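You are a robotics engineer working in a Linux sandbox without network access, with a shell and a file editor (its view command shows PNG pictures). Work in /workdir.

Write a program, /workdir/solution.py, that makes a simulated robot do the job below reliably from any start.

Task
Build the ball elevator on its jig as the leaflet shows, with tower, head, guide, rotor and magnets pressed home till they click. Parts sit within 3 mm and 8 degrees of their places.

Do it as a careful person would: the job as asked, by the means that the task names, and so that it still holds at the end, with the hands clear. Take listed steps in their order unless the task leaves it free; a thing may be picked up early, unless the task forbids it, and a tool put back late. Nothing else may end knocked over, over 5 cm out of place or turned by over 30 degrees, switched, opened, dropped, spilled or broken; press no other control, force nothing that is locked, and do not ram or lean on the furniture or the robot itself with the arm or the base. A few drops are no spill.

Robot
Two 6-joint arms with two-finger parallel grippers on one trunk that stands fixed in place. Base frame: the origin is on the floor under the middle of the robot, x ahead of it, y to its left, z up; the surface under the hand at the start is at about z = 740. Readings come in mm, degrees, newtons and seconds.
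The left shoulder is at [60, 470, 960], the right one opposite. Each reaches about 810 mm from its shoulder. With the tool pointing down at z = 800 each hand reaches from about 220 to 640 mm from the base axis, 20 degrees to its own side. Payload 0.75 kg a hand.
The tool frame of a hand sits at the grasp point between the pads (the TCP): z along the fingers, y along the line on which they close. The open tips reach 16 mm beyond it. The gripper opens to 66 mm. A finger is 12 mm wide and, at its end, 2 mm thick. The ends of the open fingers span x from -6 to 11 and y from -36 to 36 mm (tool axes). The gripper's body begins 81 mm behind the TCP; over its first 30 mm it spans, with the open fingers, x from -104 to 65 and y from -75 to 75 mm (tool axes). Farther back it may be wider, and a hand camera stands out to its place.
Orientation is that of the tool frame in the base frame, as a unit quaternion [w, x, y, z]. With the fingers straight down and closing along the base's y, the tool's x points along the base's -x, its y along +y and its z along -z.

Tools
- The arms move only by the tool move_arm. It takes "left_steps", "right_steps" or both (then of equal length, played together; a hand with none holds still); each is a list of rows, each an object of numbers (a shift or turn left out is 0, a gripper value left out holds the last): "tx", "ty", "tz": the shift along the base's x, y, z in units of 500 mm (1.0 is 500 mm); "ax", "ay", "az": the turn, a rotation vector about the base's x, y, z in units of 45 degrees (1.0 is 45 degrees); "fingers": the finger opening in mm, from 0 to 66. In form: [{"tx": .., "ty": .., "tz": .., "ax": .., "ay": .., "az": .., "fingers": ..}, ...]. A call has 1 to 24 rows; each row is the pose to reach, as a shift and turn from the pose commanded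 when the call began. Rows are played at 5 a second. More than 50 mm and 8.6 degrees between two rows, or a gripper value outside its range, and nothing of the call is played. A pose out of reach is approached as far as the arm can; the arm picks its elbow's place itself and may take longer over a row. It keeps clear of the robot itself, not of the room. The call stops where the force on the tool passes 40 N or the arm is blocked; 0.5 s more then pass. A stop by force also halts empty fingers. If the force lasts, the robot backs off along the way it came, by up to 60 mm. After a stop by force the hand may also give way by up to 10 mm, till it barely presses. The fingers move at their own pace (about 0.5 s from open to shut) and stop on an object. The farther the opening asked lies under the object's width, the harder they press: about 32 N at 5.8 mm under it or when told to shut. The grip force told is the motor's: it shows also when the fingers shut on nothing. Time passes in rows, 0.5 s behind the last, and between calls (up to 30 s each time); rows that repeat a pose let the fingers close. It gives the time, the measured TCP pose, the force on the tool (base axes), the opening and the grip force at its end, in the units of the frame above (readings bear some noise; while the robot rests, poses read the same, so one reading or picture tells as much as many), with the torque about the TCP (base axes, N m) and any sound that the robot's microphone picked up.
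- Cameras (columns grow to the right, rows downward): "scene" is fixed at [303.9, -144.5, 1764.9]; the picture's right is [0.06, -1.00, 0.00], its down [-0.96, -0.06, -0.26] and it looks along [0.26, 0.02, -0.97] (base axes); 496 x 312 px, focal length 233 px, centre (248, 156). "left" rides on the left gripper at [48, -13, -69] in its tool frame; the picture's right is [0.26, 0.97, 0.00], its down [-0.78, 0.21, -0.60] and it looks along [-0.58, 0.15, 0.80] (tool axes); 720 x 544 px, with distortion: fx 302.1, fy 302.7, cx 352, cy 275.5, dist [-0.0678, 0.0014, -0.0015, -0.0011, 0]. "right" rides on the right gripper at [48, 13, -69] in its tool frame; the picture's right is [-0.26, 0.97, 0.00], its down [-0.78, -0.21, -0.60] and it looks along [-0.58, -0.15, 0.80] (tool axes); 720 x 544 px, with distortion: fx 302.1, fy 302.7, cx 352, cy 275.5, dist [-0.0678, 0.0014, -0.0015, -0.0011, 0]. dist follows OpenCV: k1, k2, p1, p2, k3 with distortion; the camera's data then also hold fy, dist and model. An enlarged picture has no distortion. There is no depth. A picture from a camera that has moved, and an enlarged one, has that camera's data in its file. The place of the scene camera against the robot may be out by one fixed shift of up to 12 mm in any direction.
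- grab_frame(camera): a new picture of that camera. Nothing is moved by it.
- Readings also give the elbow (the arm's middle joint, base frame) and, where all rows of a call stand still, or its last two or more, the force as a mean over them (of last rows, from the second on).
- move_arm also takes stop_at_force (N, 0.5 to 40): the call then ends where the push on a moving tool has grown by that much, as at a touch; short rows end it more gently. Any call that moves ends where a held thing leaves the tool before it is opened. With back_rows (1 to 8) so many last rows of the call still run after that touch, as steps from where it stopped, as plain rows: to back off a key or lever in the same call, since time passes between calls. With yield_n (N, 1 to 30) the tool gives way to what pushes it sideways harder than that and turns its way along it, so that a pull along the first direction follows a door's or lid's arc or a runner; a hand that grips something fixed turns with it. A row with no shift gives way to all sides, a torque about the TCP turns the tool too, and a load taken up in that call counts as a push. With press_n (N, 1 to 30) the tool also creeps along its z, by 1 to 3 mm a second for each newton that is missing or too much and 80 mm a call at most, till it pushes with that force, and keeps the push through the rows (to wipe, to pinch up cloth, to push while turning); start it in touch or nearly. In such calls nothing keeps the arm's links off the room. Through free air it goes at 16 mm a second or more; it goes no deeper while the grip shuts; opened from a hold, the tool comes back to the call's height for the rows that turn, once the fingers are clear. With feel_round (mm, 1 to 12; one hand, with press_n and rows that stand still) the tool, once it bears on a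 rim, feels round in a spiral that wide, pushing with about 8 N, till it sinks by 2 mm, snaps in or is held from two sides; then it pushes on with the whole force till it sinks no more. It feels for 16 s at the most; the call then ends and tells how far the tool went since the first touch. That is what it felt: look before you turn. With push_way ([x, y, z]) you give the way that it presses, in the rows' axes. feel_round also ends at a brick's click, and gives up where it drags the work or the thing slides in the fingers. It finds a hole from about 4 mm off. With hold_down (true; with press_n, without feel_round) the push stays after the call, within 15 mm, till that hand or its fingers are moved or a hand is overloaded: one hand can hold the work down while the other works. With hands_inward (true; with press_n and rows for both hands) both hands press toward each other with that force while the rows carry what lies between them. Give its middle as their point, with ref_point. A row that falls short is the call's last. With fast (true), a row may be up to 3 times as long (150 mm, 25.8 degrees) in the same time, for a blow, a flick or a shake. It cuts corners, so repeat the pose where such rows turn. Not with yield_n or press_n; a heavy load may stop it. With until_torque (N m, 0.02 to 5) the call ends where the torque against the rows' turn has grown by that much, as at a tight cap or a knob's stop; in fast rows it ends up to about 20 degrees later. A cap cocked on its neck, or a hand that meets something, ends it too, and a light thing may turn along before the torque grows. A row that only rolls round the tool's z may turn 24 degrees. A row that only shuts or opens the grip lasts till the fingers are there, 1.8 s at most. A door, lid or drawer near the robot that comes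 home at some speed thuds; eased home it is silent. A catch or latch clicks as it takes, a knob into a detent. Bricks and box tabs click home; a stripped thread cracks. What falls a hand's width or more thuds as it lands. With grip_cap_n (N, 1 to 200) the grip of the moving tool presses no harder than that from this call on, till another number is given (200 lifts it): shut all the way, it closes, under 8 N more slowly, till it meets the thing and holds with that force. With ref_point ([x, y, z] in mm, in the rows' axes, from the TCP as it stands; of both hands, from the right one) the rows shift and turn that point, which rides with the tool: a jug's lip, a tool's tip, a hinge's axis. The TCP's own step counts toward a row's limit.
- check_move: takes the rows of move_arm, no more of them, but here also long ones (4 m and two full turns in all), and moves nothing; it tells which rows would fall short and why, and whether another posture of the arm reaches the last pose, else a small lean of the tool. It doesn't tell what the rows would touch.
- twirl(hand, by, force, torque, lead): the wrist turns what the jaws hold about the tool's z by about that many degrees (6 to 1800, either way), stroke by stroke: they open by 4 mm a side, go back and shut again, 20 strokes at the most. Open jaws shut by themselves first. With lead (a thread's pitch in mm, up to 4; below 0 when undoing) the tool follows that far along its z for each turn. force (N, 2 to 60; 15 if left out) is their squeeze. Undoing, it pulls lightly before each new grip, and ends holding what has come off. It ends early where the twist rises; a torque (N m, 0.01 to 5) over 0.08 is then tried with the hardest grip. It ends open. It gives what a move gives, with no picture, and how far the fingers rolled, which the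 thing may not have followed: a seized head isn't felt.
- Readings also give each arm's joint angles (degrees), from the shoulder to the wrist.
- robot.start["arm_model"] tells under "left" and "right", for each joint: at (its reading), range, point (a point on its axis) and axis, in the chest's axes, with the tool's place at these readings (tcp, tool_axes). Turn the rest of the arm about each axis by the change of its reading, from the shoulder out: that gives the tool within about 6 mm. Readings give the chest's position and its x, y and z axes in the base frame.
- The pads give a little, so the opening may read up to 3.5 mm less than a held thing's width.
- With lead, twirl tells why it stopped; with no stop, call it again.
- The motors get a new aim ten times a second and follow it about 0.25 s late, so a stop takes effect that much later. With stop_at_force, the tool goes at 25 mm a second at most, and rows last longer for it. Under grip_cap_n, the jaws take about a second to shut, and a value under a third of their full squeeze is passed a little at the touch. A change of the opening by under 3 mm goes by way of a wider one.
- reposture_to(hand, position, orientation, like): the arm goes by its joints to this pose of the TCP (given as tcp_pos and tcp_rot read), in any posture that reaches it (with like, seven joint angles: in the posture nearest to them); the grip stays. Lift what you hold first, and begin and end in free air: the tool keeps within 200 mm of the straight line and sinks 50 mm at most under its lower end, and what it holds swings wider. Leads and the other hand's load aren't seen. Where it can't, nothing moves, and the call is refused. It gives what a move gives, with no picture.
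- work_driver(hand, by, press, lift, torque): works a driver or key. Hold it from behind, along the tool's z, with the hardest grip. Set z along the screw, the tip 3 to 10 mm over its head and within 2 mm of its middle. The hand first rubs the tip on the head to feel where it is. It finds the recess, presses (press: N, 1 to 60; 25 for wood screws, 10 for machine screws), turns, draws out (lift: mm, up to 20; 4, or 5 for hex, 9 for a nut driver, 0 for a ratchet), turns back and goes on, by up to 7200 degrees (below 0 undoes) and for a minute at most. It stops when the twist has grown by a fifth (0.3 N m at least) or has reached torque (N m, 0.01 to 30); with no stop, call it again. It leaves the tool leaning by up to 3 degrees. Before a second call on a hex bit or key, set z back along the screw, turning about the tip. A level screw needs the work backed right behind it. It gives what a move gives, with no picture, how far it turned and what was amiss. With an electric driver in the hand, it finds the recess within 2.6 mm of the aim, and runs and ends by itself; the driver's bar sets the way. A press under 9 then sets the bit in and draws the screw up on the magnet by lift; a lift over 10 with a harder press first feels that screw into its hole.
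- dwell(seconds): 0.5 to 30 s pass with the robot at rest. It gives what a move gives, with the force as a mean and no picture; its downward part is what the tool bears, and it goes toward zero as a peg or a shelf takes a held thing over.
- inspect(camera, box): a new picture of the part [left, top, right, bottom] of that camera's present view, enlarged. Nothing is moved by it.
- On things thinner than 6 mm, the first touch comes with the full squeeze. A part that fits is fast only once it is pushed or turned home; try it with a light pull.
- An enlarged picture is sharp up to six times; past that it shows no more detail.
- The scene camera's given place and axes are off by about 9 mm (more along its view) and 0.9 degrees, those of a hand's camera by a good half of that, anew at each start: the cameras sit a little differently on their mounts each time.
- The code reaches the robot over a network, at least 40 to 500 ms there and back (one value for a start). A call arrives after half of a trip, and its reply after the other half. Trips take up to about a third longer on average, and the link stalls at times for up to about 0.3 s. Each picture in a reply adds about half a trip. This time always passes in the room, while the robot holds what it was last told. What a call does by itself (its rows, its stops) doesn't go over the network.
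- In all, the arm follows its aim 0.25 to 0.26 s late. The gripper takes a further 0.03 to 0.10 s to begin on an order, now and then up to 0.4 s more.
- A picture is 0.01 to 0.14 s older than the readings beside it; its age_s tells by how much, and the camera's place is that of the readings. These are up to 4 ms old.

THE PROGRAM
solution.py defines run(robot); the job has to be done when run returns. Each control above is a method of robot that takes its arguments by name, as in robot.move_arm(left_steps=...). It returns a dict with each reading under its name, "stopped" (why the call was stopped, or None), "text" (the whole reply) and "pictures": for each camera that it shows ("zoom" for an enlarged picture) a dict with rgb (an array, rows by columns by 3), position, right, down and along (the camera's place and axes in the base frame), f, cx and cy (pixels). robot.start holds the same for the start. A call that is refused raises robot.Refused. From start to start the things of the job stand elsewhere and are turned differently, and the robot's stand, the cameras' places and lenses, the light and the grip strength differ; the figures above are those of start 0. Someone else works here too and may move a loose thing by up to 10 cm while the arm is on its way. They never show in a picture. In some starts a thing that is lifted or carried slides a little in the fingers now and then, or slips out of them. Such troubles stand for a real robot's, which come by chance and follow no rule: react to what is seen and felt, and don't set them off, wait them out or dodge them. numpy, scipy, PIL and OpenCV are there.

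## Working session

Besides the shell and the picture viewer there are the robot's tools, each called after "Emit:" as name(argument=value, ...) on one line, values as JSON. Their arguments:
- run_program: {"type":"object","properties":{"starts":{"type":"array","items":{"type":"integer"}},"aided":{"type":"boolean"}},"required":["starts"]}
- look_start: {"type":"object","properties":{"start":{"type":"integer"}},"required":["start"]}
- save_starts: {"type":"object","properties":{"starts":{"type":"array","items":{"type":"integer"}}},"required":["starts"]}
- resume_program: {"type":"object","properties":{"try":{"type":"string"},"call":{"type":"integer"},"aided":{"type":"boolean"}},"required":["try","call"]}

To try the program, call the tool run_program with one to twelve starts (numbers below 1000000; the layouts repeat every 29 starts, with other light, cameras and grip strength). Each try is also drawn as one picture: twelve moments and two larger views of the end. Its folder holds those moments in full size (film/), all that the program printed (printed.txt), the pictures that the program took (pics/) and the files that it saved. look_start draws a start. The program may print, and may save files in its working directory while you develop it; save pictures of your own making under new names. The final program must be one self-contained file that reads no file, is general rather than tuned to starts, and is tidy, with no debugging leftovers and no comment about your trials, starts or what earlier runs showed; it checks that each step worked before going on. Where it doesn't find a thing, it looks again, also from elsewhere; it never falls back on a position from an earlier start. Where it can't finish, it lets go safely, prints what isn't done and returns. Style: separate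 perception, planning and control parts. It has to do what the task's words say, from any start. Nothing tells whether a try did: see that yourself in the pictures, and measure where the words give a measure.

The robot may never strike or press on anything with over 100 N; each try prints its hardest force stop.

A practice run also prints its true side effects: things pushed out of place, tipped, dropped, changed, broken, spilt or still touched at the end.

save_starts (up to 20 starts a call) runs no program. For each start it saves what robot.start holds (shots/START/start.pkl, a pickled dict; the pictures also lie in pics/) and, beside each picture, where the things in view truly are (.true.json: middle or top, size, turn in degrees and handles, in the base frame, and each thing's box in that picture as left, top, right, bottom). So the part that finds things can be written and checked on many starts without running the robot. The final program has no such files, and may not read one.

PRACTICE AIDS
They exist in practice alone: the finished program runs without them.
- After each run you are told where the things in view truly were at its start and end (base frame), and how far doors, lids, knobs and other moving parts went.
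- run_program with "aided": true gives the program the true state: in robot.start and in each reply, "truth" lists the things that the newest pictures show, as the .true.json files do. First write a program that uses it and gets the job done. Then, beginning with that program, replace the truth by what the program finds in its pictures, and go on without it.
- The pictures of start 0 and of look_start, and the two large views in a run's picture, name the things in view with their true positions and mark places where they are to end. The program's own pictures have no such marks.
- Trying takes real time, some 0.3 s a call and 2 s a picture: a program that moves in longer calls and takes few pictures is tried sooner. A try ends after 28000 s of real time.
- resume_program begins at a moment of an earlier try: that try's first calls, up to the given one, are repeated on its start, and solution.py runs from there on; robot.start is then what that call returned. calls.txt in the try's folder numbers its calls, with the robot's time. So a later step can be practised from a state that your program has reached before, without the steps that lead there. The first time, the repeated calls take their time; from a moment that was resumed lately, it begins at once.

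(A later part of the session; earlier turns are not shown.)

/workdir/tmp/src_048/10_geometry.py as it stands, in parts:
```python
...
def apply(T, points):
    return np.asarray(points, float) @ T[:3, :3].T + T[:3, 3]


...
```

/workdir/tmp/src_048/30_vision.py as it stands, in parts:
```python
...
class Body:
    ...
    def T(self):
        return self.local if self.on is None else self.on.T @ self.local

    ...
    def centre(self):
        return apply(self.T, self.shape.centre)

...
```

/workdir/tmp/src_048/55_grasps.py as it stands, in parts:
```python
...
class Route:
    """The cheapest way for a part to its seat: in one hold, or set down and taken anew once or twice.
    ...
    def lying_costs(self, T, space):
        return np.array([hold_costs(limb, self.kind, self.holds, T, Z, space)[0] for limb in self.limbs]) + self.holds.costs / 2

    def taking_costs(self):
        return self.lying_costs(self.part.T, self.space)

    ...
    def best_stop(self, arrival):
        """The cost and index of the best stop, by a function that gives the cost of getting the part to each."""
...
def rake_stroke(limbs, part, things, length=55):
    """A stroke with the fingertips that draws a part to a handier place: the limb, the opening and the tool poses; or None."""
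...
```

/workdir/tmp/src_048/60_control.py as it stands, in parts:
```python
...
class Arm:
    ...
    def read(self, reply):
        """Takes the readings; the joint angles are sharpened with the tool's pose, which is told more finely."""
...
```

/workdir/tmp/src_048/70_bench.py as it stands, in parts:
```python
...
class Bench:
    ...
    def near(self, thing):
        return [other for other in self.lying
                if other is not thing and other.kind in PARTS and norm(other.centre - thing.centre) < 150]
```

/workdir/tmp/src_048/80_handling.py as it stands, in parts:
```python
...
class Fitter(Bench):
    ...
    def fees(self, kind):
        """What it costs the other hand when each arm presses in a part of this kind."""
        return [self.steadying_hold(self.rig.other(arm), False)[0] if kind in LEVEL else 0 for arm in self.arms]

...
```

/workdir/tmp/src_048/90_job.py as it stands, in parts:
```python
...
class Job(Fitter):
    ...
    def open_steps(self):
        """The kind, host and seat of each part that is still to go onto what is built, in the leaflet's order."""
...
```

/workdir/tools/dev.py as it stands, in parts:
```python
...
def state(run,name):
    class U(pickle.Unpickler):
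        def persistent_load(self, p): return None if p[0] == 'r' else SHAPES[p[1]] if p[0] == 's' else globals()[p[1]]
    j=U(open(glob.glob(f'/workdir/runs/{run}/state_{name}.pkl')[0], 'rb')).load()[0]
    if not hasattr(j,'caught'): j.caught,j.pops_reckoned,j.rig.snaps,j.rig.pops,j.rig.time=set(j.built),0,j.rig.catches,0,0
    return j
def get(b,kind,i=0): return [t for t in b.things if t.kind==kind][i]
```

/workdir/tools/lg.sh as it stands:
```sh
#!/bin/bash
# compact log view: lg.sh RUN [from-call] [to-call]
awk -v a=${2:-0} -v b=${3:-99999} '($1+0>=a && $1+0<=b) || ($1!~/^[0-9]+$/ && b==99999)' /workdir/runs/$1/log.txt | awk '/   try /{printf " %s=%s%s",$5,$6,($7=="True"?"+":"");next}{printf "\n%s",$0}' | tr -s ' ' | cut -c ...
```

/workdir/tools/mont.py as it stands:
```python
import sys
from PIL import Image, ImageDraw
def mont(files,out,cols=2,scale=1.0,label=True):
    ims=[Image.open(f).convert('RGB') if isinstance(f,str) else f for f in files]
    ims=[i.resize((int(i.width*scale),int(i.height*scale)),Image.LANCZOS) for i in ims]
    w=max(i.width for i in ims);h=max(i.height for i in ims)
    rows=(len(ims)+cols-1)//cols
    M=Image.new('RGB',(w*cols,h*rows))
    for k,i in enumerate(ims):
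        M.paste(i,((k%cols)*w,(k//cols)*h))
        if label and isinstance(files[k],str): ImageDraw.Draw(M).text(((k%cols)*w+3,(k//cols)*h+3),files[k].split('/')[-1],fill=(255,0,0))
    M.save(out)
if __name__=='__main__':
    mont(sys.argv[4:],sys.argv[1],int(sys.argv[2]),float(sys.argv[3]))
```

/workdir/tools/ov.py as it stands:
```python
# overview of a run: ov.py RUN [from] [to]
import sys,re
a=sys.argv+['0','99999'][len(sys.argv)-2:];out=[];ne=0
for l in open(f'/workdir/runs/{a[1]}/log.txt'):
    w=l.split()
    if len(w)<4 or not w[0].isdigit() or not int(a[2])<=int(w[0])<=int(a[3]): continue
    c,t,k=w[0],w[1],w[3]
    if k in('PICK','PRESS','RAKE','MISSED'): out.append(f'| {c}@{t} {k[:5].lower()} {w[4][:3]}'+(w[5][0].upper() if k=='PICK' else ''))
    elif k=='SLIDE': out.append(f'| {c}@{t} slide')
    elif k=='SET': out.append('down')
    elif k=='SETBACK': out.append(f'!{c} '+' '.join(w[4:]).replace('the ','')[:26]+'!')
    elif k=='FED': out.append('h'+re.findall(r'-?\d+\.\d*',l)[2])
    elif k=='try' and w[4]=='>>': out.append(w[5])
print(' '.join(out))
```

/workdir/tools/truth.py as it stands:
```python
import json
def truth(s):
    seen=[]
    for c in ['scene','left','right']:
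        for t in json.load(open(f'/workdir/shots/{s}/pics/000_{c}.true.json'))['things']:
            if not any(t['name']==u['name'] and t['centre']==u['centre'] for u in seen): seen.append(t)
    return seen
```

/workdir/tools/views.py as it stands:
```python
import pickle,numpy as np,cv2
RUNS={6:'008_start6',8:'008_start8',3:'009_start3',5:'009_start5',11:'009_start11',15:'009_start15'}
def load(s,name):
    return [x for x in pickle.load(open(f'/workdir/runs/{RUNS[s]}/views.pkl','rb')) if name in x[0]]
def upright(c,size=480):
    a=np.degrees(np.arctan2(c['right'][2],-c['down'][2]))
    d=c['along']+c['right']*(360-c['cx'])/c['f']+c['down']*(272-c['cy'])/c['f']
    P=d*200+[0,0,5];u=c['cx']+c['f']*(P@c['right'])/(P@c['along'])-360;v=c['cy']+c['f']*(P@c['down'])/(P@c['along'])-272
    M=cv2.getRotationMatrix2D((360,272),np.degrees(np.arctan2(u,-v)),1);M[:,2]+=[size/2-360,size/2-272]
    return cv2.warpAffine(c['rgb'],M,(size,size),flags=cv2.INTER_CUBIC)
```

Emit:
run_program(starts=[19,20,21,22,23,24,25,26,27,28,62,69])

```text
start 19: the program ran to its end; ended at 1420 s after 660 calls; force stops 0; side effects: tall cover is still touched; picture: runs/048_start19/film.png
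truly, at the start (base frame, mm): elevator jig middle [517.0, -4.0, 747.0], turned 22.0 degrees; elevator foot middle [292.0, -216.0, 747.0], turned 87.0 degrees; motor cover middle [407.0, -406.0, 745.0], turned -150.0 degrees; gear motor middle [487.0, -237.0, 752.0], turned -29.0 degrees; elevator tower middle [444.0, -151.0, 780.0], turned 153.0 degrees; chute head middle [597.0, -139.0, 772.0], turned 2.0 degrees; curved ball guide middle [613.0, 344.0, 753.0], turned -157.0 degrees; three-armed rotor middle [352.0, 6.0, 751.0], turned 178.0 degrees; rod magnet middle [636.0, 416.0, 747.0], turned 27.0 degrees; rod magnet middle [429.0, 138.0, 751.0], turned -47.0 degrees; rotor parts tray middle [419.0, 228.0, 746.0], turned -87.0 degrees; elevator parts tray middle [435.0, -240.0, 749.0], turned -90.0 degrees
truly, at the end (base frame, mm): elevator jig middle [475.0, 13.0, 747.0], turned 79.0 degrees; elevator foot middle [475.0, 13.0, 756.0], turned 79.0 degrees; motor cover middle [334.0, -434.0, 1071.0], turned 6.0 degrees; gear motor middle [486.0, -237.0, 752.0], turned -31.0 degrees; elevator tower middle [487.0, 84.0, 770.0], turned -101.0 degrees; chute head middle [597.0, -139.0, 772.0], turned 2.0 degrees; curved ball guide middle [613.0, 344.0, 753.0], turned -157.0 degrees; three-armed rotor middle [352.0, 6.0, 751.0], turned 178.0 degrees; rod magnet middle [636.0, 416.0, 747.0], turned 27.0 degrees; rod magnet middle [584.0, 139.0, 747.0], turned -138.0 degrees; rod magnet middle [429.0, 138.0, 751.0], turned -47.0 degrees; rotor parts tray middle [419.0, 228.0, 746.0], turned -87.0 degrees; elevator parts tray middle [434.0, -240.0, 749.0], turned -91.0 degrees; ball elevator leaflet middle [781.0, -71.0, 873.0], turned -103.0 degrees
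Starting a step over: the elevator isn't where it was
Starting a step over: nowhere to take the cover as it is held
Starting a step over: nowhere to take the cover as it is held
Starting a step over: nowhere to take the cover as it is held
Starting a step over: nowhere to take the cover as it is held
Starting a step over: nowhere to take the cover as it is held
Starting a step over: nowhere to take the cover as it is held
Starting a step over: nowhere to take the cover as it is held
Starting a step over: nowhere to take the cover as it is held
Starting a step over: nowhere to take the cover as it is held
Starting a step over: nowhere to take the cover as it is held
['1 tower not in', '1 cover not in', '1 motor not in', '1 head not in', '1 guide not in', '1 rotor not in', '3 magnet not in'] 11 setbacks; cpu 121 MB 243 real 1540

start 20: the program ran to its end; ended at 1533 s after 846 calls; force stops 0; side effects: none; picture: runs/048_start20/film.png
truly, at the start (base frame, mm): elevator jig middle [563.0, -8.0, 747.0], turned -106.0 degrees; elevator foot middle [327.0, 39.0, 747.0], turned 48.0 degrees; motor cover middle [620.0, -307.0, 745.0], turned 134.0 degrees; gear motor middle [486.0, -230.0, 752.0], turned -32.0 degrees; elevator tower middle [521.0, -385.0, 776.0], turned 30.0 degrees; chute head middle [295.0, -74.0, 772.0], turned -150.0 degrees; curved ball guide middle [365.0, 225.0, 753.0], turned 147.0 degrees; three-armed rotor middle [704.0, 388.0, 751.0], turned -85.0 degrees; rod magnet middle [576.0, 379.0, 747.0], turned -135.0 degrees; rod magnet middle [486.0, 243.0, 751.0], turned 150.0 degrees; rod magnet middle [342.0, 367.0, 747.0], turned -134.0 degrees; rotor parts tray middle [435.0, 230.0, 746.0], turned -90.0 degrees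; elevator parts tray middle [435.0, -232.0, 749.0], turned -92.0 degrees
truly, at the end (base frame, mm): elevator jig middle [441.0, -33.0, 747.0], turned -87.0 degrees; elevator foot middle [441.0, -33.0, 756.0], turned -86.0 degrees; motor cover middle [444.0, -69.0, 823.0], turned -88.0 degrees; elevator tower middle [443.0, -54.0, 790.0], turned -88.0 degrees; chute head middle [444.0, -48.0, 851.0], turned -87.0 degrees; curved ball guide middle [446.0, -32.0, 886.0], turned -87.0 degrees; three-armed rotor middle [432.0, -18.0, 831.0], turned 0.0 degrees; rod magnet middle [442.0, -20.0, 778.0], turned 59.0 degrees; rod magnet middle [483.0, -18.0, 849.0], turned 180.0 degrees; rod magnet middle [401.0, -19.0, 849.0], turned -179.0 degrees; elevator parts tray middle [435.0, -232.0, 749.0], turned -92.0 degrees; rotor parts tray middle [435.0, 230.0, 746.0], turned -90.0 degrees
[] 0 setbacks; cpu 118 MB 212 real 1698

start 21: the program ran to its end; ended at 2308 s after 1310 calls; force stops 0; side effects: none; picture: runs/048_start21/film.png
truly, at the start (base frame, mm): elevator jig middle [445.0, -7.0, 747.0], turned -116.0 degrees; elevator foot middle [380.0, -199.0, 751.0], turned -88.0 degrees; motor cover middle [307.0, -74.0, 745.0], turned -50.0 degrees; gear motor middle [489.0, -241.0, 752.0], turned -33.0 degrees; elevator tower middle [489.0, -406.0, 776.0], turned -81.0 degrees; chute head middle [384.0, -294.0, 776.0], turned 139.0 degrees; curved ball guide middle [575.0, 63.0, 753.0], turned -26.0 degrees; three-armed rotor middle [399.0, 246.0, 755.0], turned -118.0 degrees; rod magnet middle [304.0, 20.0, 747.0], turned 135.0 degrees; rod magnet middle [551.0, 220.0, 747.0], turned 53.0 degrees; elevator parts tray middle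 [437.0, -243.0, 749.0], turned -92.0 degrees; rotor parts tray middle [427.0, 259.0, 746.0], turned -94.0 degrees
truly, at the end (base frame, mm): elevator jig middle [418.0, -33.0, 747.0], turned -85.0 degrees; elevator foot middle [418.0, -33.0, 756.0], turned -85.0 degrees; motor cover middle [421.0, -69.0, 823.0], turned -85.0 degrees; gear motor middle [419.0, -42.0, 826.0], turned 94.0 degrees; elevator tower middle [419.0, -54.0, 790.0], turned -85.0 degrees; chute head middle [420.0, -48.0, 851.0], turned -85.0 degrees; curved ball guide middle [422.0, -31.0, 885.0], turned -86.0 degrees; three-armed rotor middle [417.0, -18.0, 813.0], turned 101.0 degrees; rod magnet middle [377.0, -20.0, 848.0], turned -175.0 degrees; rod magnet middle [458.0, -16.0, 849.0], turned 4.0 degrees; rod magnet middle [418.0, -21.0, 778.0], turned -173.0 degrees; elevator parts tray middle [437.0, -243.0, 749.0], turned -92.0 degrees; rotor parts tray middle [438.0, 251.0, 746.0], turned -93.0 degrees
[] 0 setbacks; cpu 241 MB 214 real 2267

start 22: the program ran to its end; ended at 1054 s after 565 calls; force stops 0; side effects: none; picture: runs/048_start22/film.png
truly, at the start (base frame, mm): elevator jig middle [515.0, -49.0, 747.0], turned -116.0 degrees; elevator foot middle [342.0, -294.0, 751.0], turned 163.0 degrees; motor cover middle [237.0, -152.0, 745.0], turned 125.0 degrees; gear motor middle [437.0, -287.0, 752.0], turned -31.0 degrees; elevator tower middle [676.0, -382.0, 776.0], turned -46.0 degrees; chute head middle [378.0, -438.0, 772.0], turned -118.0 degrees; curved ball guide middle [473.0, 405.0, 753.0], turned 14.0 degrees; three-armed rotor middle [283.0, -37.0, 751.0], turned -43.0 degrees; rod magnet middle [349.0, 107.0, 751.0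], turned -65.0 degrees; rod magnet middle [592.0, 233.0, 747.0], turned 134.0 degrees; rotor parts tray middle [385.0, 180.0, 746.0], turned -90.0 degrees; elevator parts tray middle [385.0, -290.0, 749.0], turned -90.0 degrees
truly, at the end (base frame, mm): elevator jig middle [421.0, -70.0, 747.0], turned -87.0 degrees; elevator foot middle [420.0, -70.0, 756.0], turned -87.0 degrees; motor cover middle [237.0, -152.0, 745.0], turned 125.0 degrees; gear motor middle [437.0, -287.0, 752.0], turned -30.0 degrees; elevator tower middle [422.0, -91.0, 790.0], turned -87.0 degrees; chute head middle [378.0, -438.0, 772.0], turned -118.0 degrees; curved ball guide middle [473.0, 405.0, 753.0], turned 14.0 degrees; three-armed rotor middle [362.0, 210.0, 755.0], turned 180.0 degrees; rod magnet middle [349.0, 107.0, 751.0], turned -65.0 degrees; rod magnet middle [491.0, 63.0, 747.0], turned -45.0 degrees; rod magnet middle [592.0, 233.0, 747.0], turned 134.0 degrees; elevator parts tray middle [385.0, -290.0, 749.0], turned -90.0 degrees; rotor parts tray middle [385.0, 180.0, 746.0], turned -90.0 degrees; ball elevator leaflet middle [775.0, -15.0, 873.0], turned -74.0 degrees
Starting a step over: the cover can't be reached
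Starting a step over: the cover can't be reached
Starting a step over: the cover can't be reached
Starting a step over: the cover can't be reached
Starting a step over: the cover can't be reached
Starting a step over: the cover can't be reached
Starting a step over: the cover can't be reached
Starting a step over: the cover can't be reached
Starting a step over: the cover can't be reached
Starting a step over: the cover can't be reached
Starting a step over: the cover can't be reached
['1 cover not in', '1 motor not in', '1 head not in', '1 guide not in', '1 rotor not in', '3 magnet not in'] 11 setbacks; cpu 108 MB 213 real 1176

start 23: the program ran to its end; ended at 1601 s after 927 calls; force stops 0; side effects: none; picture: runs/048_start23/film.png
truly, at the start (base frame, mm): elevator jig middle [579.0, -172.0, 747.0], turned -53.0 degrees; elevator foot middle [322.0, -458.0, 747.0], turned 91.0 degrees; motor cover middle [489.0, -430.0, 749.0], turned 126.0 degrees; gear motor middle [537.0, -387.0, 752.0], turned -30.0 degrees; elevator tower middle [432.0, -229.0, 776.0], turned 161.0 degrees; chute head middle [554.0, -550.0, 772.0], turned -105.0 degrees; curved ball guide middle [503.0, 251.0, 753.0], turned -153.0 degrees; three-armed rotor middle [463.0, 71.0, 755.0], turned -68.0 degrees; rod magnet middle [335.0, 88.0, 747.0], turned 95.0 degrees; rod magnet middle [424.0, -172.0, 747.0], turned 15.0 degrees; rod magnet middle [491.0, 187.0, 751.0], turned -180.0 degrees; rotor parts tray middle [496.0, 97.0, 746.0], turned -93.0 degrees; elevator parts tray middle [485.0, -390.0, 749.0], turned -90.0 degrees
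truly, at the end (base frame, mm): elevator jig middle [501.0, -120.0, 747.0], turned -73.0 degrees; elevator foot middle [501.0, -121.0, 756.0], turned -73.0 degrees; motor cover middle [511.0, -155.0, 823.0], turned -74.0 degrees; elevator tower middle [507.0, -141.0, 790.0], turned -74.0 degrees; chute head middle [506.0, -134.0, 851.0], turned -73.0 degrees; curved ball guide middle [504.0, -117.0, 885.0], turned -73.0 degrees; three-armed rotor middle [487.0, -108.0, 831.0], turned 14.0 degrees; rod magnet middle [536.0, -95.0, 849.0], turned 21.0 degrees; rod magnet middle [498.0, -109.0, 778.0], turned 19.0 degrees; rod magnet middle [458.0, -117.0, 848.0], turned 25.0 degrees; elevator parts tray middle [485.0, -390.0, 749.0], turned -90.0 degrees
Starting a step over: stopped in row 8 (right hand): the held thing left the tool; the commanded pose is now the measured one
[] 1 setbacks; cpu 142 MB 213 real 1693

start 24: the program ran to its end; ended at 2051 s after 943 calls; force stops 0; side effects: none; picture: runs/048_start24/film.png
truly, at the start (base frame, mm): elevator jig middle [428.0, -8.0, 747.0], turned 88.0 degrees; elevator foot middle [375.0, -281.0, 751.0], turned -37.0 degrees; motor cover middle [702.0, -308.0, 745.0], turned -10.0 degrees; gear motor middle [487.0, -237.0, 752.0], turned -28.0 degrees; elevator tower middle [294.0, -146.0, 776.0], turned -66.0 degrees; chute head middle [316.0, -67.0, 772.0], turned -9.0 degrees; curved ball guide middle [598.0, -37.0, 753.0], turned -158.0 degrees; three-armed rotor middle [392.0, 287.0, 755.0], turned -54.0 degrees; rod magnet middle [398.0, 202.0, 751.0], turned -142.0 degrees; rod magnet middle [581.0, 172.0, 747.0], turned 104.0 degrees; rod magnet middle [508.0, -49.0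, 747.0], turned -32.0 degrees; rotor parts tray middle [428.0, 283.0, 746.0], turned -79.0 degrees; elevator parts tray middle [435.0, -240.0, 749.0], turned -90.0 degrees
truly, at the end (base frame, mm): elevator jig middle [428.0, -8.0, 747.0], turned 88.0 degrees; elevator foot middle [428.0, -8.0, 756.0], turned 88.0 degrees; motor cover middle [429.0, 28.0, 823.0], turned 88.0 degrees; gear motor middle [428.0, 1.0, 826.0], turned -94.0 degrees; elevator tower middle [429.0, 14.0, 790.0], turned 88.0 degrees; chute head middle [427.0, 7.0, 851.0], turned 88.0 degrees; curved ball guide middle [423.0, -10.0, 885.0], turned 88.0 degrees; three-armed rotor middle [437.0, -24.0, 831.0], turned 176.0 degrees; rod magnet middle [386.0, -21.0, 848.0], turned -47.0 degrees; rod magnet middle [468.0, -25.0, 849.0], turned 177.0 degrees; rod magnet middle [427.0, -20.0, 778.0], turned 178.0 degrees; rotor parts tray middle [428.0, 283.0, 746.0], turned -79.0 degrees; elevator parts tray middle [435.0, -240.0, 749.0], turned -90.0 degrees
[] 0 setbacks; cpu 137 MB 212 real 1963

start 25: the program ran to its end; ended at 1165 s after 627 calls; force stops 0; side effects: none; picture: runs/048_start25/film.png
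truly, at the start (base frame, mm): elevator jig middle [569.0, -21.0, 747.0], turned 5.0 degrees; elevator foot middle [366.0, -187.0, 751.0], turned -86.0 degrees; motor cover middle [332.0, -339.0, 749.0], turned 92.0 degrees; gear motor middle [475.0, -226.0, 752.0], turned -31.0 degrees; elevator tower middle [275.0, -35.0, 776.0], turned -178.0 degrees; chute head middle [676.0, -335.0, 772.0], turned 158.0 degrees; curved ball guide middle [674.0, 337.0, 753.0], turned 100.0 degrees; three-armed rotor middle [372.0, 173.0, 755.0], turned 2.0 degrees; rod magnet middle [627.0, 348.0, 747.0], turned -100.0 degrees; rod magnet middle [573.0, 169.0, 747.0], turned 12.0 degrees; rod magnet middle [301.0, 9.0, 747.0], turned 106.0 degrees; rotor parts tray middle [435.0, 230.0, 746.0], turned -90.0 degrees; elevator parts tray middle [424.0, -229.0, 749.0], turned -90.0 degrees
truly, at the end (base frame, mm): elevator jig middle [410.0, 29.0, 747.0], turned 87.0 degrees; elevator foot middle [410.0, 28.0, 756.0], turned 87.0 degrees; motor cover middle [332.0, -339.0, 749.0], turned 92.0 degrees; gear motor middle [475.0, -226.0, 752.0], turned -30.0 degrees; elevator tower middle [411.0, 50.0, 790.0], turned 87.0 degrees; chute head middle [676.0, -335.0, 772.0], turned 158.0 degrees; curved ball guide middle [674.0, 337.0, 753.0], turned 100.0 degrees; three-armed rotor middle [372.0, 173.0, 755.0], turned 2.0 degrees; rod magnet middle [627.0, 348.0, 747.0], turned -100.0 degrees; rod magnet middle [573.0, 169.0, 747.0], turned 12.0 degrees; rod magnet middle [301.0, 9.0, 747.0], turned 106.0 degrees; elevator parts tray middle [424.0, -229.0, 749.0], turned -90.0 degrees; rotor parts tray middle [435.0, 230.0, 746.0], turned -90.0 degrees; ball elevator leaflet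 middle [822.0, 27.0, 873.0], turned -106.0 degrees
Starting a step over: stopped in row 1 (right hand): the held thing left the tool; the commanded pose is now the measured one
Starting a step over: stopped in row 1 (right hand): the held thing left the tool; the commanded pose is now the measured one
Starting a step over: the cover can't be reached
Starting a step over: the cover can't be reached
Starting a step over: the cover can't be reached
Starting a step over: the cover can't be reached
Starting a step over: the cover can't be reached
Starting a step over: the cover can't be reached
Starting a step over: the cover can't be reached
Starting a step over: the cover can't be reached
Starting a step over: the cover can't be reached
Starting a step over: the cover can't be reached
Starting a step over: the cover can't be reached
['1 cover not in', '1 motor not in', '1 head not in', '1 guide not in', '1 rotor not in', '3 magnet not in'] 13 setbacks; cpu 108 MB 224 real 1296

start 26: the program ran to its end; ended at 1868 s after 956 calls; force stops 0; side effects: none; picture: runs/048_start26/film.png
truly, at the start (base frame, mm): elevator jig middle [363.0, -39.0, 747.0], turned 163.0 degrees; elevator foot middle [280.0, -247.0, 747.0], turned 90.0 degrees; motor cover middle [515.0, -43.0, 745.0], turned -115.0 degrees; gear motor middle [487.0, -237.0, 752.0], turned -30.0 degrees; elevator tower middle [466.0, -404.0, 776.0], turned 70.0 degrees; chute head middle [426.0, -177.0, 776.0], turned 145.0 degrees; curved ball guide middle [582.0, 192.0, 753.0], turned -88.0 degrees; three-armed rotor middle [371.0, 256.0, 755.0], turned -55.0 degrees; rod magnet middle [436.0, 113.0, 747.0], turned -1.0 degrees; rod magnet middle [552.0, 293.0, 747.0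], turned 20.0 degrees; rotor parts tray middle [407.0, 252.0, 746.0], turned -80.0 degrees; elevator parts tray middle [435.0, -240.0, 749.0], turned -90.0 degrees
truly, at the end (base frame, mm): elevator jig middle [341.0, 11.0, 747.0], turned 80.0 degrees; elevator foot middle [341.0, 12.0, 756.0], turned 80.0 degrees; motor cover middle [347.0, 47.0, 823.0], turned 80.0 degrees; gear motor middle [342.0, 21.0, 826.0], turned -101.0 degrees; elevator tower middle [345.0, 33.0, 790.0], turned 80.0 degrees; chute head middle [342.0, 27.0, 851.0], turned 80.0 degrees; curved ball guide middle [336.0, 11.0, 885.0], turned 80.0 degrees; three-armed rotor middle [337.0, -2.0, 813.0], turned -66.0 degrees; rod magnet middle [378.0, -11.0, 848.0], turned -62.0 degrees; rod magnet middle [298.0, 5.0, 850.0], turned 167.0 degrees; rod magnet middle [337.0, 0.0, 778.0], turned 175.0 degrees; rotor parts tray middle [408.0, 252.0, 746.0], turned -80.0 degrees; elevator parts tray middle [431.0, -222.0, 749.0], turned -90.0 degrees
[] 0 setbacks; cpu 156 MB 227 real 1913

start 27: the program ran to its end; ended at 1774 s after 892 calls; force stops 0; side effects: none; picture: runs/048_start27/film.png
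truly, at the start (base frame, mm): elevator jig middle [505.0, -185.0, 747.0], turned 173.0 degrees; elevator foot middle [331.0, -393.0, 747.0], turned 106.0 degrees; motor cover middle [642.0, -227.0, 745.0], turned -115.0 degrees; gear motor middle [537.0, -387.0, 752.0], turned -30.0 degrees; elevator tower middle [446.0, -357.0, 780.0], turned -22.0 degrees; chute head middle [654.0, -386.0, 772.0], turned -99.0 degrees; curved ball guide middle [341.0, -105.0, 753.0], turned 137.0 degrees; three-armed rotor middle [449.0, 146.0, 755.0], turned -3.0 degrees; rod magnet middle [615.0, -141.0, 747.0], turned -95.0 degrees; rod magnet middle [546.0, 197.0, 751.0], turned 114.0 degrees; rotor parts tray middle [493.0, 111.0, 746.0], turned -91.0 degrees; elevator parts tray middle [485.0, -390.0, 749.0], turned -90.0 degrees
truly, at the end (base frame, mm): elevator jig middle [432.0, -98.0, 747.0], turned 103.0 degrees; elevator foot middle [432.0, -98.0, 756.0], turned 103.0 degrees; motor cover middle [424.0, -63.0, 823.0], turned 103.0 degrees; gear motor middle [430.0, -90.0, 826.0], turned -79.0 degrees; elevator tower middle [428.0, -77.0, 790.0], turned 103.0 degrees; chute head middle [427.0, -84.0, 851.0], turned 102.0 degrees; curved ball guide middle [428.0, -100.0, 886.0], turned 102.0 degrees; three-armed rotor middle [445.0, -111.0, 831.0], turned -170.0 degrees; rod magnet middle [434.0, -111.0, 778.0], turned -168.0 degrees; rod magnet middle [475.0, -105.0, 848.0], turned 21.0 degrees; rod magnet middle [395.0, -121.0, 849.0], turned -169.0 degrees; elevator parts tray middle [485.0, -390.0, 749.0], turned -90.0 degrees
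[] 0 setbacks; cpu 128 MB 234 real 1832

start 28: the program ran to its end; ended at 1072 s after 524 calls; force stops 0; side effects: none; picture: runs/048_start28/film.png
truly, at the start (base frame, mm): elevator jig middle [429.0, -73.0, 747.0], turned 79.0 degrees; elevator foot middle [427.0, -248.0, 751.0], turned -86.0 degrees; motor cover middle [631.0, -142.0, 745.0], turned -64.0 degrees; gear motor middle [537.0, -287.0, 752.0], turned -31.0 degrees; elevator tower middle [382.0, -415.0, 776.0], turned -111.0 degrees; chute head middle [568.0, -142.0, 772.0], turned 174.0 degrees; curved ball guide middle [564.0, 72.0, 753.0], turned -142.0 degrees; three-armed rotor middle [585.0, -31.0, 751.0], turned -61.0 degrees; rod magnet middle [447.0, 271.0, 751.0], turned -10.0 degrees; rod magnet middle [671.0, 204.0, 747.0], turned -6.0 degrees; rod magnet middle [335.0, 61.0, 747.0], turned -72.0 degrees; elevator parts tray middle [485.0, -290.0, 749.0], turned -90.0 degrees; rotor parts tray middle [485.0, 180.0, 746.0], turned -90.0 degrees
truly, at the end (base frame, mm): elevator jig middle [429.0, -73.0, 747.0], turned 78.0 degrees; elevator foot middle [429.0, -73.0, 756.0], turned 78.0 degrees; motor cover middle [631.0, -142.0, 745.0], turned -64.0 degrees; gear motor middle [537.0, -287.0, 752.0], turned -30.0 degrees; elevator tower middle [433.0, -52.0, 790.0], turned 78.0 degrees; chute head middle [562.0, -128.0, 756.0], turned 125.0 degrees; curved ball guide middle [564.0, 72.0, 753.0], turned -142.0 degrees; three-armed rotor middle [427.0, -259.0, 755.0], turned -30.0 degrees; rod magnet middle [447.0, 271.0, 751.0], turned -10.0 degrees; rod magnet middle [671.0, 204.0, 747.0], turned -6.0 degrees; rod magnet middle [335.0, 61.0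, 747.0], turned -72.0 degrees; elevator parts tray middle [485.0, -290.0, 749.0], turned -90.0 degrees; rotor parts tray middle [485.0, 180.0, 746.0], turned -90.0 degrees; ball elevator leaflet middle [825.0, -3.0, 873.0], turned -93.0 degrees
Starting a step over: the cover can't be reached
Starting a step over: the cover can't be reached
Starting a step over: the cover can't be reached
Starting a step over: the cover can't be reached
Starting a step over: the cover can't be reached
Starting a step over: the cover can't be reached
Starting a step over: the cover can't be reached
Starting a step over: the cover can't be reached
Starting a step over: the cover can't be reached
Starting a step over: the cover can't be reached
Starting a step over: the cover can't be reached
['1 cover not in', '1 motor not in', '1 head not in', '1 guide not in', '1 rotor not in', '3 magnet not in'] 11 setbacks; cpu 113 MB 225 real 1183

start 62: the program ran to its end; ended at 2287 s after 1183 calls; force stops 0; side effects: none; picture: runs/048_start62/film.png
truly, at the start (base frame, mm): elevator jig middle [329.0, -53.0, 747.0], turned 108.0 degrees; elevator foot middle [584.0, -60.0, 747.0], turned -107.0 degrees; motor cover middle [393.0, -463.0, 745.0], turned 67.0 degrees; gear motor middle [474.0, -272.0, 752.0], turned -29.0 degrees; elevator tower middle [493.0, -113.0, 776.0], turned 130.0 degrees; chute head middle [572.0, -168.0, 772.0], turned 28.0 degrees; curved ball guide middle [613.0, 312.0, 753.0], turned 114.0 degrees; three-armed rotor middle [392.0, 245.0, 755.0], turned -157.0 degrees; rod magnet middle [589.0, 136.0, 747.0], turned 30.0 degrees; rod magnet middle [436.0, 53.0, 747.0], turned 139.0 degrees; rod magnet middle [566.0, 70.0,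 747.0], turned 21.0 degrees; rotor parts tray middle [390.0, 190.0, 746.0], turned -95.0 degrees; elevator parts tray middle [423.0, -277.0, 749.0], turned -88.0 degrees
truly, at the end (base frame, mm): elevator jig middle [329.0, -53.0, 747.0], turned 108.0 degrees; elevator foot middle [329.0, -52.0, 756.0], turned 108.0 degrees; motor cover middle [318.0, -18.0, 823.0], turned 108.0 degrees; gear motor middle [326.0, -44.0, 826.0], turned -73.0 degrees; elevator tower middle [322.0, -32.0, 790.0], turned 108.0 degrees; chute head middle [323.0, -38.0, 851.0], turned 108.0 degrees; curved ball guide middle [325.0, -55.0, 885.0], turned 107.0 degrees; three-armed rotor middle [344.0, -63.0, 831.0], turned -164.0 degrees; rod magnet middle [332.0, -64.0, 778.0], turned -160.0 degrees; rod magnet middle [295.0, -79.0, 849.0], turned 17.0 degrees; rod magnet middle [373.0, -54.0, 848.0], turned -159.0 degrees; elevator parts tray middle [423.0, -276.0, 749.0], turned -89.0 degrees; rotor parts tray middle [390.0, 190.0, 746.0], turned -95.0 degrees
Starting a step over: the magnet didn't go in
[] 1 setbacks; cpu 177 MB 232 real 2316

start 69: the program ran to its end; ended at 2485 s after 1406 calls; force stops 4, the hardest at 41 N; side effects: tall head is still touched; picture: runs/048_start69/film.png
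truly, at the start (base frame, mm): elevator jig middle [539.0, -13.0, 747.0], turned -78.0 degrees; elevator foot middle [371.0, -214.0, 751.0], turned -101.0 degrees; motor cover middle [487.0, -356.0, 747.0], turned 90.0 degrees; gear motor middle [487.0, -237.0, 752.0], turned -31.0 degrees; elevator tower middle [335.0, -94.0, 776.0], turned -106.0 degrees; chute head middle [328.0, -20.0, 772.0], turned 36.0 degrees; curved ball guide middle [397.0, 323.0, 754.0], turned 149.0 degrees; three-armed rotor middle [368.0, 221.0, 755.0], turned -51.0 degrees; rod magnet middle [459.0, 97.0, 747.0], turned -3.0 degrees; rod magnet middle [514.0, 126.0, 745.0], turned -3.0 degrees; rod magnet middle [575.0, 171.0, 747.0], turned 59.0 degrees; rotor parts tray middle [432.0, 251.0, 746.0], turned -86.0 degrees; elevator parts tray middle [435.0, -240.0, 749.0], turned -90.0 degrees
truly, at the end (base frame, mm): elevator jig middle [457.0, -36.0, 747.0], turned -85.0 degrees; elevator foot middle [457.0, -36.0, 756.0], turned -85.0 degrees; motor cover middle [460.0, -72.0, 823.0], turned -84.0 degrees; gear motor middle [457.0, -45.0, 826.0], turned 99.0 degrees; elevator tower middle [459.0, -58.0, 790.0], turned -84.0 degrees; chute head middle [459.0, -51.0, 851.0], turned -85.0 degrees; curved ball guide middle [460.0, -34.0, 886.0], turned -85.0 degrees; three-armed rotor middle [465.0, -20.0, 830.0], turned -172.0 degrees; rod magnet middle [459.0, 97.0, 747.0], turned -3.0 degrees; rod magnet middle [374.0, 231.0, 751.0], turned 51.0 degrees; rod magnet middle [575.0, 171.0, 747.0], turned 59.0 degrees; rotor parts tray middle [438.0, 249.0, 746.0], turned -86.0 degrees; elevator parts tray middle [435.0, -240.0, 749.0], turned -90.0 degrees; ball elevator leaflet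 middle [821.0, 85.0, 873.0], turned -84.0 degrees
Starting a step over: stopped in row 6 (left hand): the force on the tool passed its limit at 40 N (the readings are from after the stop); the commanded pose is now the measured one
Starting a step over: stopped in row 6 (left hand): the force on the tool passed its limit at 40 N (the readings are from after the stop); the commanded pose is now the measured one
Starting a step over: the magnet has turned in the fingers
Starting a step over: stopped in row 5 (left hand): the force on the tool passed its limit at 41 N (the readings are from after the stop); the commanded pose is now the measured one
Starting a step over: stopped in row 6 (left hand): the force on the tool passed its limit at 40 N (the readings are from after the stop); the commanded pose is now the measured one
['3 magnet not in'] 5 setbacks; cpu 234 MB 224 real 2600
```

```bash
cd /workdir; export OMP_NUM_THREADS=1; for s in 19 22 25 28; do echo "== $s"; ls runs/048_start$s/state_* | sed 's/.*state_//; s/.pkl//' | sort -n | tr '\n' ' '; echo; python3 tools/ov.py 048_start$s 2>&1 | cut -c1-1500 | head -30; done
```

```text
== 19
0 179 212 254 284 330 358 405 466 516 532 548 564 580 596 612 628 644 660 
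| 179@431 slide | 212@500 slide | 254@580 pick fooR down | 284@639 pick fooR h0.6 | 330@720 pick towR down | 358@775 pick towR SNAP h-0.3 | 405@856 pick covR h2.2 POP h3.4 h5.8 !466 elevator isn't where it wa! !516 nowhere to take cover as i! !532 nowhere to take cover as i! !548 nowhere to take cover as i! !564 nowhere to take cover as i! !580 nowhere to take cover as i! !596 nowhere to take cover as i! !612 nowhere to take cover as i! !628 nowhere to take cover as i! !644 nowhere to take cover as i! !660 nowhere to take cover as i!
== 22
0 193 236 282 333 366 385 405 425 445 465 485 505 525 545 565 
| 193@380 slide | 236@452 pick fooR h0.4 | 282@518 pick towR SNAP h0. | 333@601 pick rotL down !366 cover can't be reached! !385 cover can't be reached! !405 cover can't be reached! !425 cover can't be reached! !445 cover can't be reached! !465 cover can't be reached! !485 cover can't be reached! !505 cover can't be reached! !525 cover can't be reached! !545 cover can't be reached! !565 cover can't be reached!
== 25
0 172 203 223 233 254 265 310 354 425 447 467 487 507 527 547 567 587 607 627 
| 172@334 slide | 203@391 slide !223 stopped in row 1 (right ha! | 233@438 slide !254 stopped in row 1 (right ha! | 265@489 slide | 310@560 pick fooR h0.5 | 354@624 pick towR h12.8 SNAP h0.1 !425 cover can't be reached! !447 cover can't be reached! !467 cover can't be reached! !487 cover can't be reached! !507 cover can't be reached! !527 cover can't be reached! !547 cover can't be reached! !567 cover can't be reached! !587 cover can't be reached! !607 cover can't be reached! !627 cover can't be reached!
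== 28
0 182 207 252 293 323 344 364 384 404 424 444 464 484 504 524 
| 182@397 pick fooR | 186@413 misse foo | 207@455 pick fooR h0.4 | 252@523 pick towR SNAP h0.2 | 293@587 pick rotR down !323 cover can't be reached! !344 cover can't be reached! !364 cover can't be reached! !384 cover can't be reached! !404 cover can't be reached! !424 cover can't be reached! !444 cover can't be reached! !464 cover can't be reached! !484 cover can't be reached! !504 cover can't be reached! !524 cover can't be reached!
```

```bash
cd /workdir; export OMP_NUM_THREADS=1; cat > tmp/g1.py <<'E'
exec(open('/workdir/tools/dev.py').read())
for run in ('048_start22','048_start25','048_start28'):
    c=sorted(int(f.split('_')[-1][:-4]) for f in glob.glob(f'/workdir/runs/{run}/state_*'))[-1]
    j=state(run,c);kind,host,seat=j.open_steps()[0];p=get(j,kind)
    r=Route(j.limbs,p,j.lying,host,seat,j.fees(kind))
    t=r.taking_costs();print(run,c,p.T[:3].ravel(),p.centre,apply(p.T,p.shape.corners)[:,2].min(),'\ntake',t.min(1),np.isfinite(t).sum(1),'seat',r.at_seat.min(1),np.isfinite(r.at_seat).sum(1))
    f=lambda t:[(int(s),float(r.holds.widths[i]),r.holds.tools[i][:3,2].round(2).tolist(),float(t[s,i].round(1))) for s,i in zip(*np.nonzero(np.isfinite(t)))][:10]
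    print('free',f(r.lying_costs(p.T,None)),'\n real',f(t))
    print(r.best_stop(lambda:(r.at_stops+t).min((1,2))),len(r.stops),[(x.kind,x.centre.round()) for x in j.near(p)],'rake',rake_stroke(j.limbs,p,j.lying) is not None)
E
timeout 200 python3 tmp/g1.py
```

```text
048_start22 565 [   0.     -0.81   -0.58  245.79    0.     -0.58    0.81 -165.93   -1.     -0.     -0.    749.5 ] [ 235.93 -152.08  744.79] 740.0466864176178 
take [inf 3.2] [0 7] seat [1.13 0.56] [ 9 39]
free [(0, 25.9, [0.94, 0.0, -0.34], 2.0), (0, 25.9, [0.94, 0.0, -0.34], 2.0), (1, 25.9, [0.94, 0.0, -0.34], 1.8), (1, 25.9, [0.98, 0.0, -0.17], 1.3), (1, 25.9, [1.0, 0.0, -0.0], 1.0), (1, 25.9, [0.98, 0.0, 0.17], 1.3), (1, 25.9, [0.94, 0.0, 0.34], 1.8), (1, 25.9, [0.94, 0.0, 0.34], 1.8), (1, 25.9, [0.98, 0.0, 0.17], 1.3), (1, 25.9, [1.0, 0.0, 0.0], 1.0)] 
 real [(1, 34.0, [0.98, 0.17, 0.0], 3.2), (1, 34.0, [0.94, 0.34, 0.0], 3.3), (1, 34.0, [0.87, 0.5, 0.0], 3.6), (1, 34.0, [0.77, 0.64, 0.0], 4.8), (1, 34.0, [0.87, 0.5, 0.0], 4.5), (1, 34.0, [0.94, 0.34, 0.0], 4.0), (1, 34.0, [0.98, 0.17, 0.0], 3.6)]
(np.float64(inf), np.int64(0)) 240 [] rake False
048_start25 627 [   0.     -1.     -0.03  337.51   -0.     -0.03    1.   -356.11   -1.     -0.     -0.    753.59] [ 337.01 -339.12  748.88] 744.1540645648516 
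take [inf 3.2] [ 0 12] seat [0.61 0.93] [36 20]
free [(1, 25.9, [0.94, 0.0, -0.34], 1.7), (1, 25.9, [0.98, 0.0, -0.17], 1.3), (1, 25.9, [1.0, 0.0, -0.0], 1.1), (1, 25.9, [0.98, 0.0, 0.17], 1.4), (1, 25.9, [0.94, 0.0, 0.34], 1.8), (1, 25.9, [0.94, 0.0, 0.34], 1.8), (1, 25.9, [0.98, 0.0, 0.17], 1.4), (1, 25.9, [1.0, 0.0, 0.0], 1.1), (1, 25.9, [0.98, 0.0, -0.17], 1.3), (1, 25.9, [0.94, 0.0, -0.34], 1.7)] 
 real [(1, 34.0, [1.0, 0.0, 0.0], 3.2), (1, 34.0, [1.0, 0.0, 0.0], 3.3), (1, 34.0, [0.98, 0.17, 0.0], 3.2), (1, 34.0, [0.98, -0.17, 0.0], 3.6), (1, 34.0, [0.94, 0.34, 0.0], 3.3), (1, 34.0, [0.87, 0.5, 0.0], 3.5), (1, 34.0, [0.77, 0.64, 0.0], 3.7), (1, 34.0, [0.87, 0.5, 0.0], 4.7), (1, 34.0, [0.94, -0.34, 0.0], 4.4), (1, 34.0, [0.94, 0.34, 0.0], 4.1)]
(np.float64(inf), np.int64(0)) 240 [] rake True
048_start28 524 [   0.      0.9     0.43  626.77    0.      0.43   -0.9  -122.75   -1.      0.      0.    749.57] [ 634.15 -138.06  744.87] 740.1646392189051 
take [ inf 3.78] [0 2] seat [0.94 0.68] [23 31]
free [(1, 34.0, [0.77, 0.64, 0.0], 4.8), (1, 34.0, [0.77, 0.64, 0.0], 4.3), (1, 34.0, [0.87, 0.5, 0.0], 3.8)] 
 real [(1, 34.0, [0.77, 0.64, 0.0], 6.6), (1, 34.0, [0.87, 0.5, 0.0], 3.8)]
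(np.float64(inf), np.int64(0)) 180 [('head', array([ 566., -124.,  757.]))] rake False
```

```bash
cd /workdir; export OMP_NUM_THREADS=1; W=420 tools/lg.sh 048_start19 385 533; python3 tools/ov.py 048_start69 | cut -c1-1800
```

```text
 t=-.9,-1.6,-1.0 t=.0,.0,.8 e=-.1,.3,-.4 e=-.5,.5,-2.9 0N=4.1/0.4 0N=3.4/0.4 0N=2.5/0.5 0N=1.7/0.1 0N=1.4/0.1 2N=0.8/0.3 2N=0.8/0.4 >>=SNAP 4N=-0.1/0.5
 397 838 81 FED tower [ 0.2 0.6 -0.3 0.2 -0. -0.1] 1 0
 405 856 81 audit 1 foo 88 z-0.5 0.5/1 tow 83 z0.3 0.3/1
 405 856 81 SAVED 405
 405 856 81 route cover 3.44 1.45 1.98 best [inf 1.] [0.75 1.11]
 405 856 81 PICK cover right [ 0.98 0. -0.17] [0. 1. 0.] 25.90
 409 867 81 glance cover 0.96 [0.27 0.1 0.15] 0.19 t=-1.0,-.3,.6
 412 872 81 glance cover 0.96 [-0.2 0.48 0.22] 0.12 t=-.5,.0,.5
 416 879 81 gripped cover 25.10 25.90 [ 0.25 0.21 -0.58 -0.17 0.05 0.13] q=52/97
 418 882 82 hold cover 25.10 [-0.4 -0.2 0.2 -0.4 0.9 0.1] q=97/98
 423 893 82 line up 0.80 [-0.1 0.3 0.1] q=97/97
 429 902 82 line up 0.80 [-0.3 1.1 0.2] [ 0.4 -0. -0. -0.2 -0. 0.3] co2=77 co0=88 co1=98 t=.0,-.9,-.3 t=.5,-.5,.6 t=.1,.3,-.4 e=.3,-.1,1.2 e=.6,-.6,1.0 e=1.2,-.3,.7 e=-.4,.6,-11.1 0N=8.1/0.7 0N=7.8/0.7 2N=3.6/1.3 1N=1.4/0.8 0N=1.4/1.0 2N=1.3/1.2 4N=1.3/1.3 q=36/88
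 445 928 83 hold cover 25.10 [ -0.6 0.5 -1.8 1.3 -24. 0.7]
 448 928 83 line up 0.88 [-0.8 1.3 0.3] [ 1.4 0.5 -0.2 0.6 2.2 -0.2] co2=24 co0=96
 448 928 83 FED cover [ 12. 0.9 2.2 0.7 -21.6 -0.9] 1 0 0N=6.9/10.0 >>=POP q=36/60
 451 934 84 hold cover 25.10 [-1.8 -0.3 2.1 1. -2.4 -0.1]
 454 934 84 line up 0.82 [-0.9 1.2 0.2] [-2.7 0.8 -0.2 1. 0.1 -0.3] co2=24 co0=71 co1=45
 454 934 84 FED cover [ 12.4 1.7 3.4 1.9 -22.6 -1.7] 1 1 0N=5.5/7.6 q=45/72
 457 940 85 hold cover 25.10 [ 1.7 -0.4 0.6 1.5 -28.5 -1.4]
 460 940 86 line up 0.81 [-1. 3.4 0.2] [-4.6 1.7 3.4 0.4 -5.5 -1.7] co2=18 co0=74 co1=34
 460 940 86 FED cover [ 16.9 2.6 5.8 1. -53.4 -3.1] 1 1 q=36/40
 465 945 87 line up 0.27 [-1.5 6.5 -1. ] [-2.3 0.7 3. -0. -5.3 -0.7] to0=32 to1=20 to2=19 co2=14 co0=20 co1=8
 466 951 87 SETBACK the elevator isn't where it was
 466 951 87 SAVED 466 jig=0.92/0.68 jig=0.81/0.64 jig=0.86/0.58 jig=0.72/0.65 jig=0.71/0.69
 478 980 88 jig at [478.34 17.01] 79.55
 484 994 88 audit 0 foo 82 z0.1 0.5/1 tow 10 z3.5 3.6/2
 492 1015 88 audit 0 foo 83 z-0.0 0.3/1 tow 7 z3.7 3.7/1
 492 1015 89 in seat? tower 0.12
 498 1027 89 clue [470. 124. 752.] 0.67 tower=0.51+
 507 1045 96 poses tower [0.34 0.33 0.32 0.32 0.32]
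 507 1045 96 pinpoint tower 0.34 [1.5, 20.0] [493.66 120.91 762.69] rise 6.37
 507 1045 96 clue [510. 124. 752.] 0.63 tower=0.48+
 516 1067 103 poses tower [0.84 0.84 0.29 0.27 0.27]
 516 1067 103 pinpoint tower 0.84 [5.0, 20.0] [487.24 62.62 778.64] rise 0.00
 516 1067 103 SAVED 516
 516 1067 104 SETBACK nowhere to take the cover as it is held
 516 1067 104 SAVED 516 jig=0.87/0.71 jig=0.84/0.68 jig=0.87/0.62 jig=0.72/0.71 jig=0.66/0.72 jig=0.66/0.72 jig=0.66/0.72
 527 1096 105 jig at [478.26 16.93] 79.55
 532 1111 106 audit 0 foo 74 z0.1 0.4/1
 532 1111 106 SAVED 532
 532 1111 106 SETBACK nowhere to take the cover as it is held
 532 1111 106 SAVED 532

| 170@359 slide | 209@432 pick fooR h3.7 h1.8 h1.4 | 283@533 pick towR SNAP h0.8 | 322@591 pick covR down | 352@648 pick covR h-0.2 | 404@726 pick motR h8.7 h8.8 h1.5 h1.6 h1.4 | 526@895 pick heaR SNAP h0.7 | 571@978 pick guiL down | 603@1040 pick guiR SNAP h1.2 | 644@1107 pick rotL SNAP h-0.1 | 705@1203 pick magL down | 735@1260 pick magL down | 762@1310 pick magL down | 790@1359 pick magL h-2.9 h-2.3 !875 stopped in row 6 (left han! down | 908@1563 press hea POP | 940@1616 press tow SNAP | 965@1659 pick magL !1012 stopped in row 6 (left han! down | 1044@1819 pick magL h2.7 h0.9 h0.8 !1133 magnet has turned in finge! down | 1166@2021 press hea POP SNAP | 1195@2069 pick magL down | 1223@2127 pick magL !1272 stopped in row 5 (left han! down | 1307@2293 pick magL !1357 stopped in row 6 (left han! down | 1388@2454 press hea
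```

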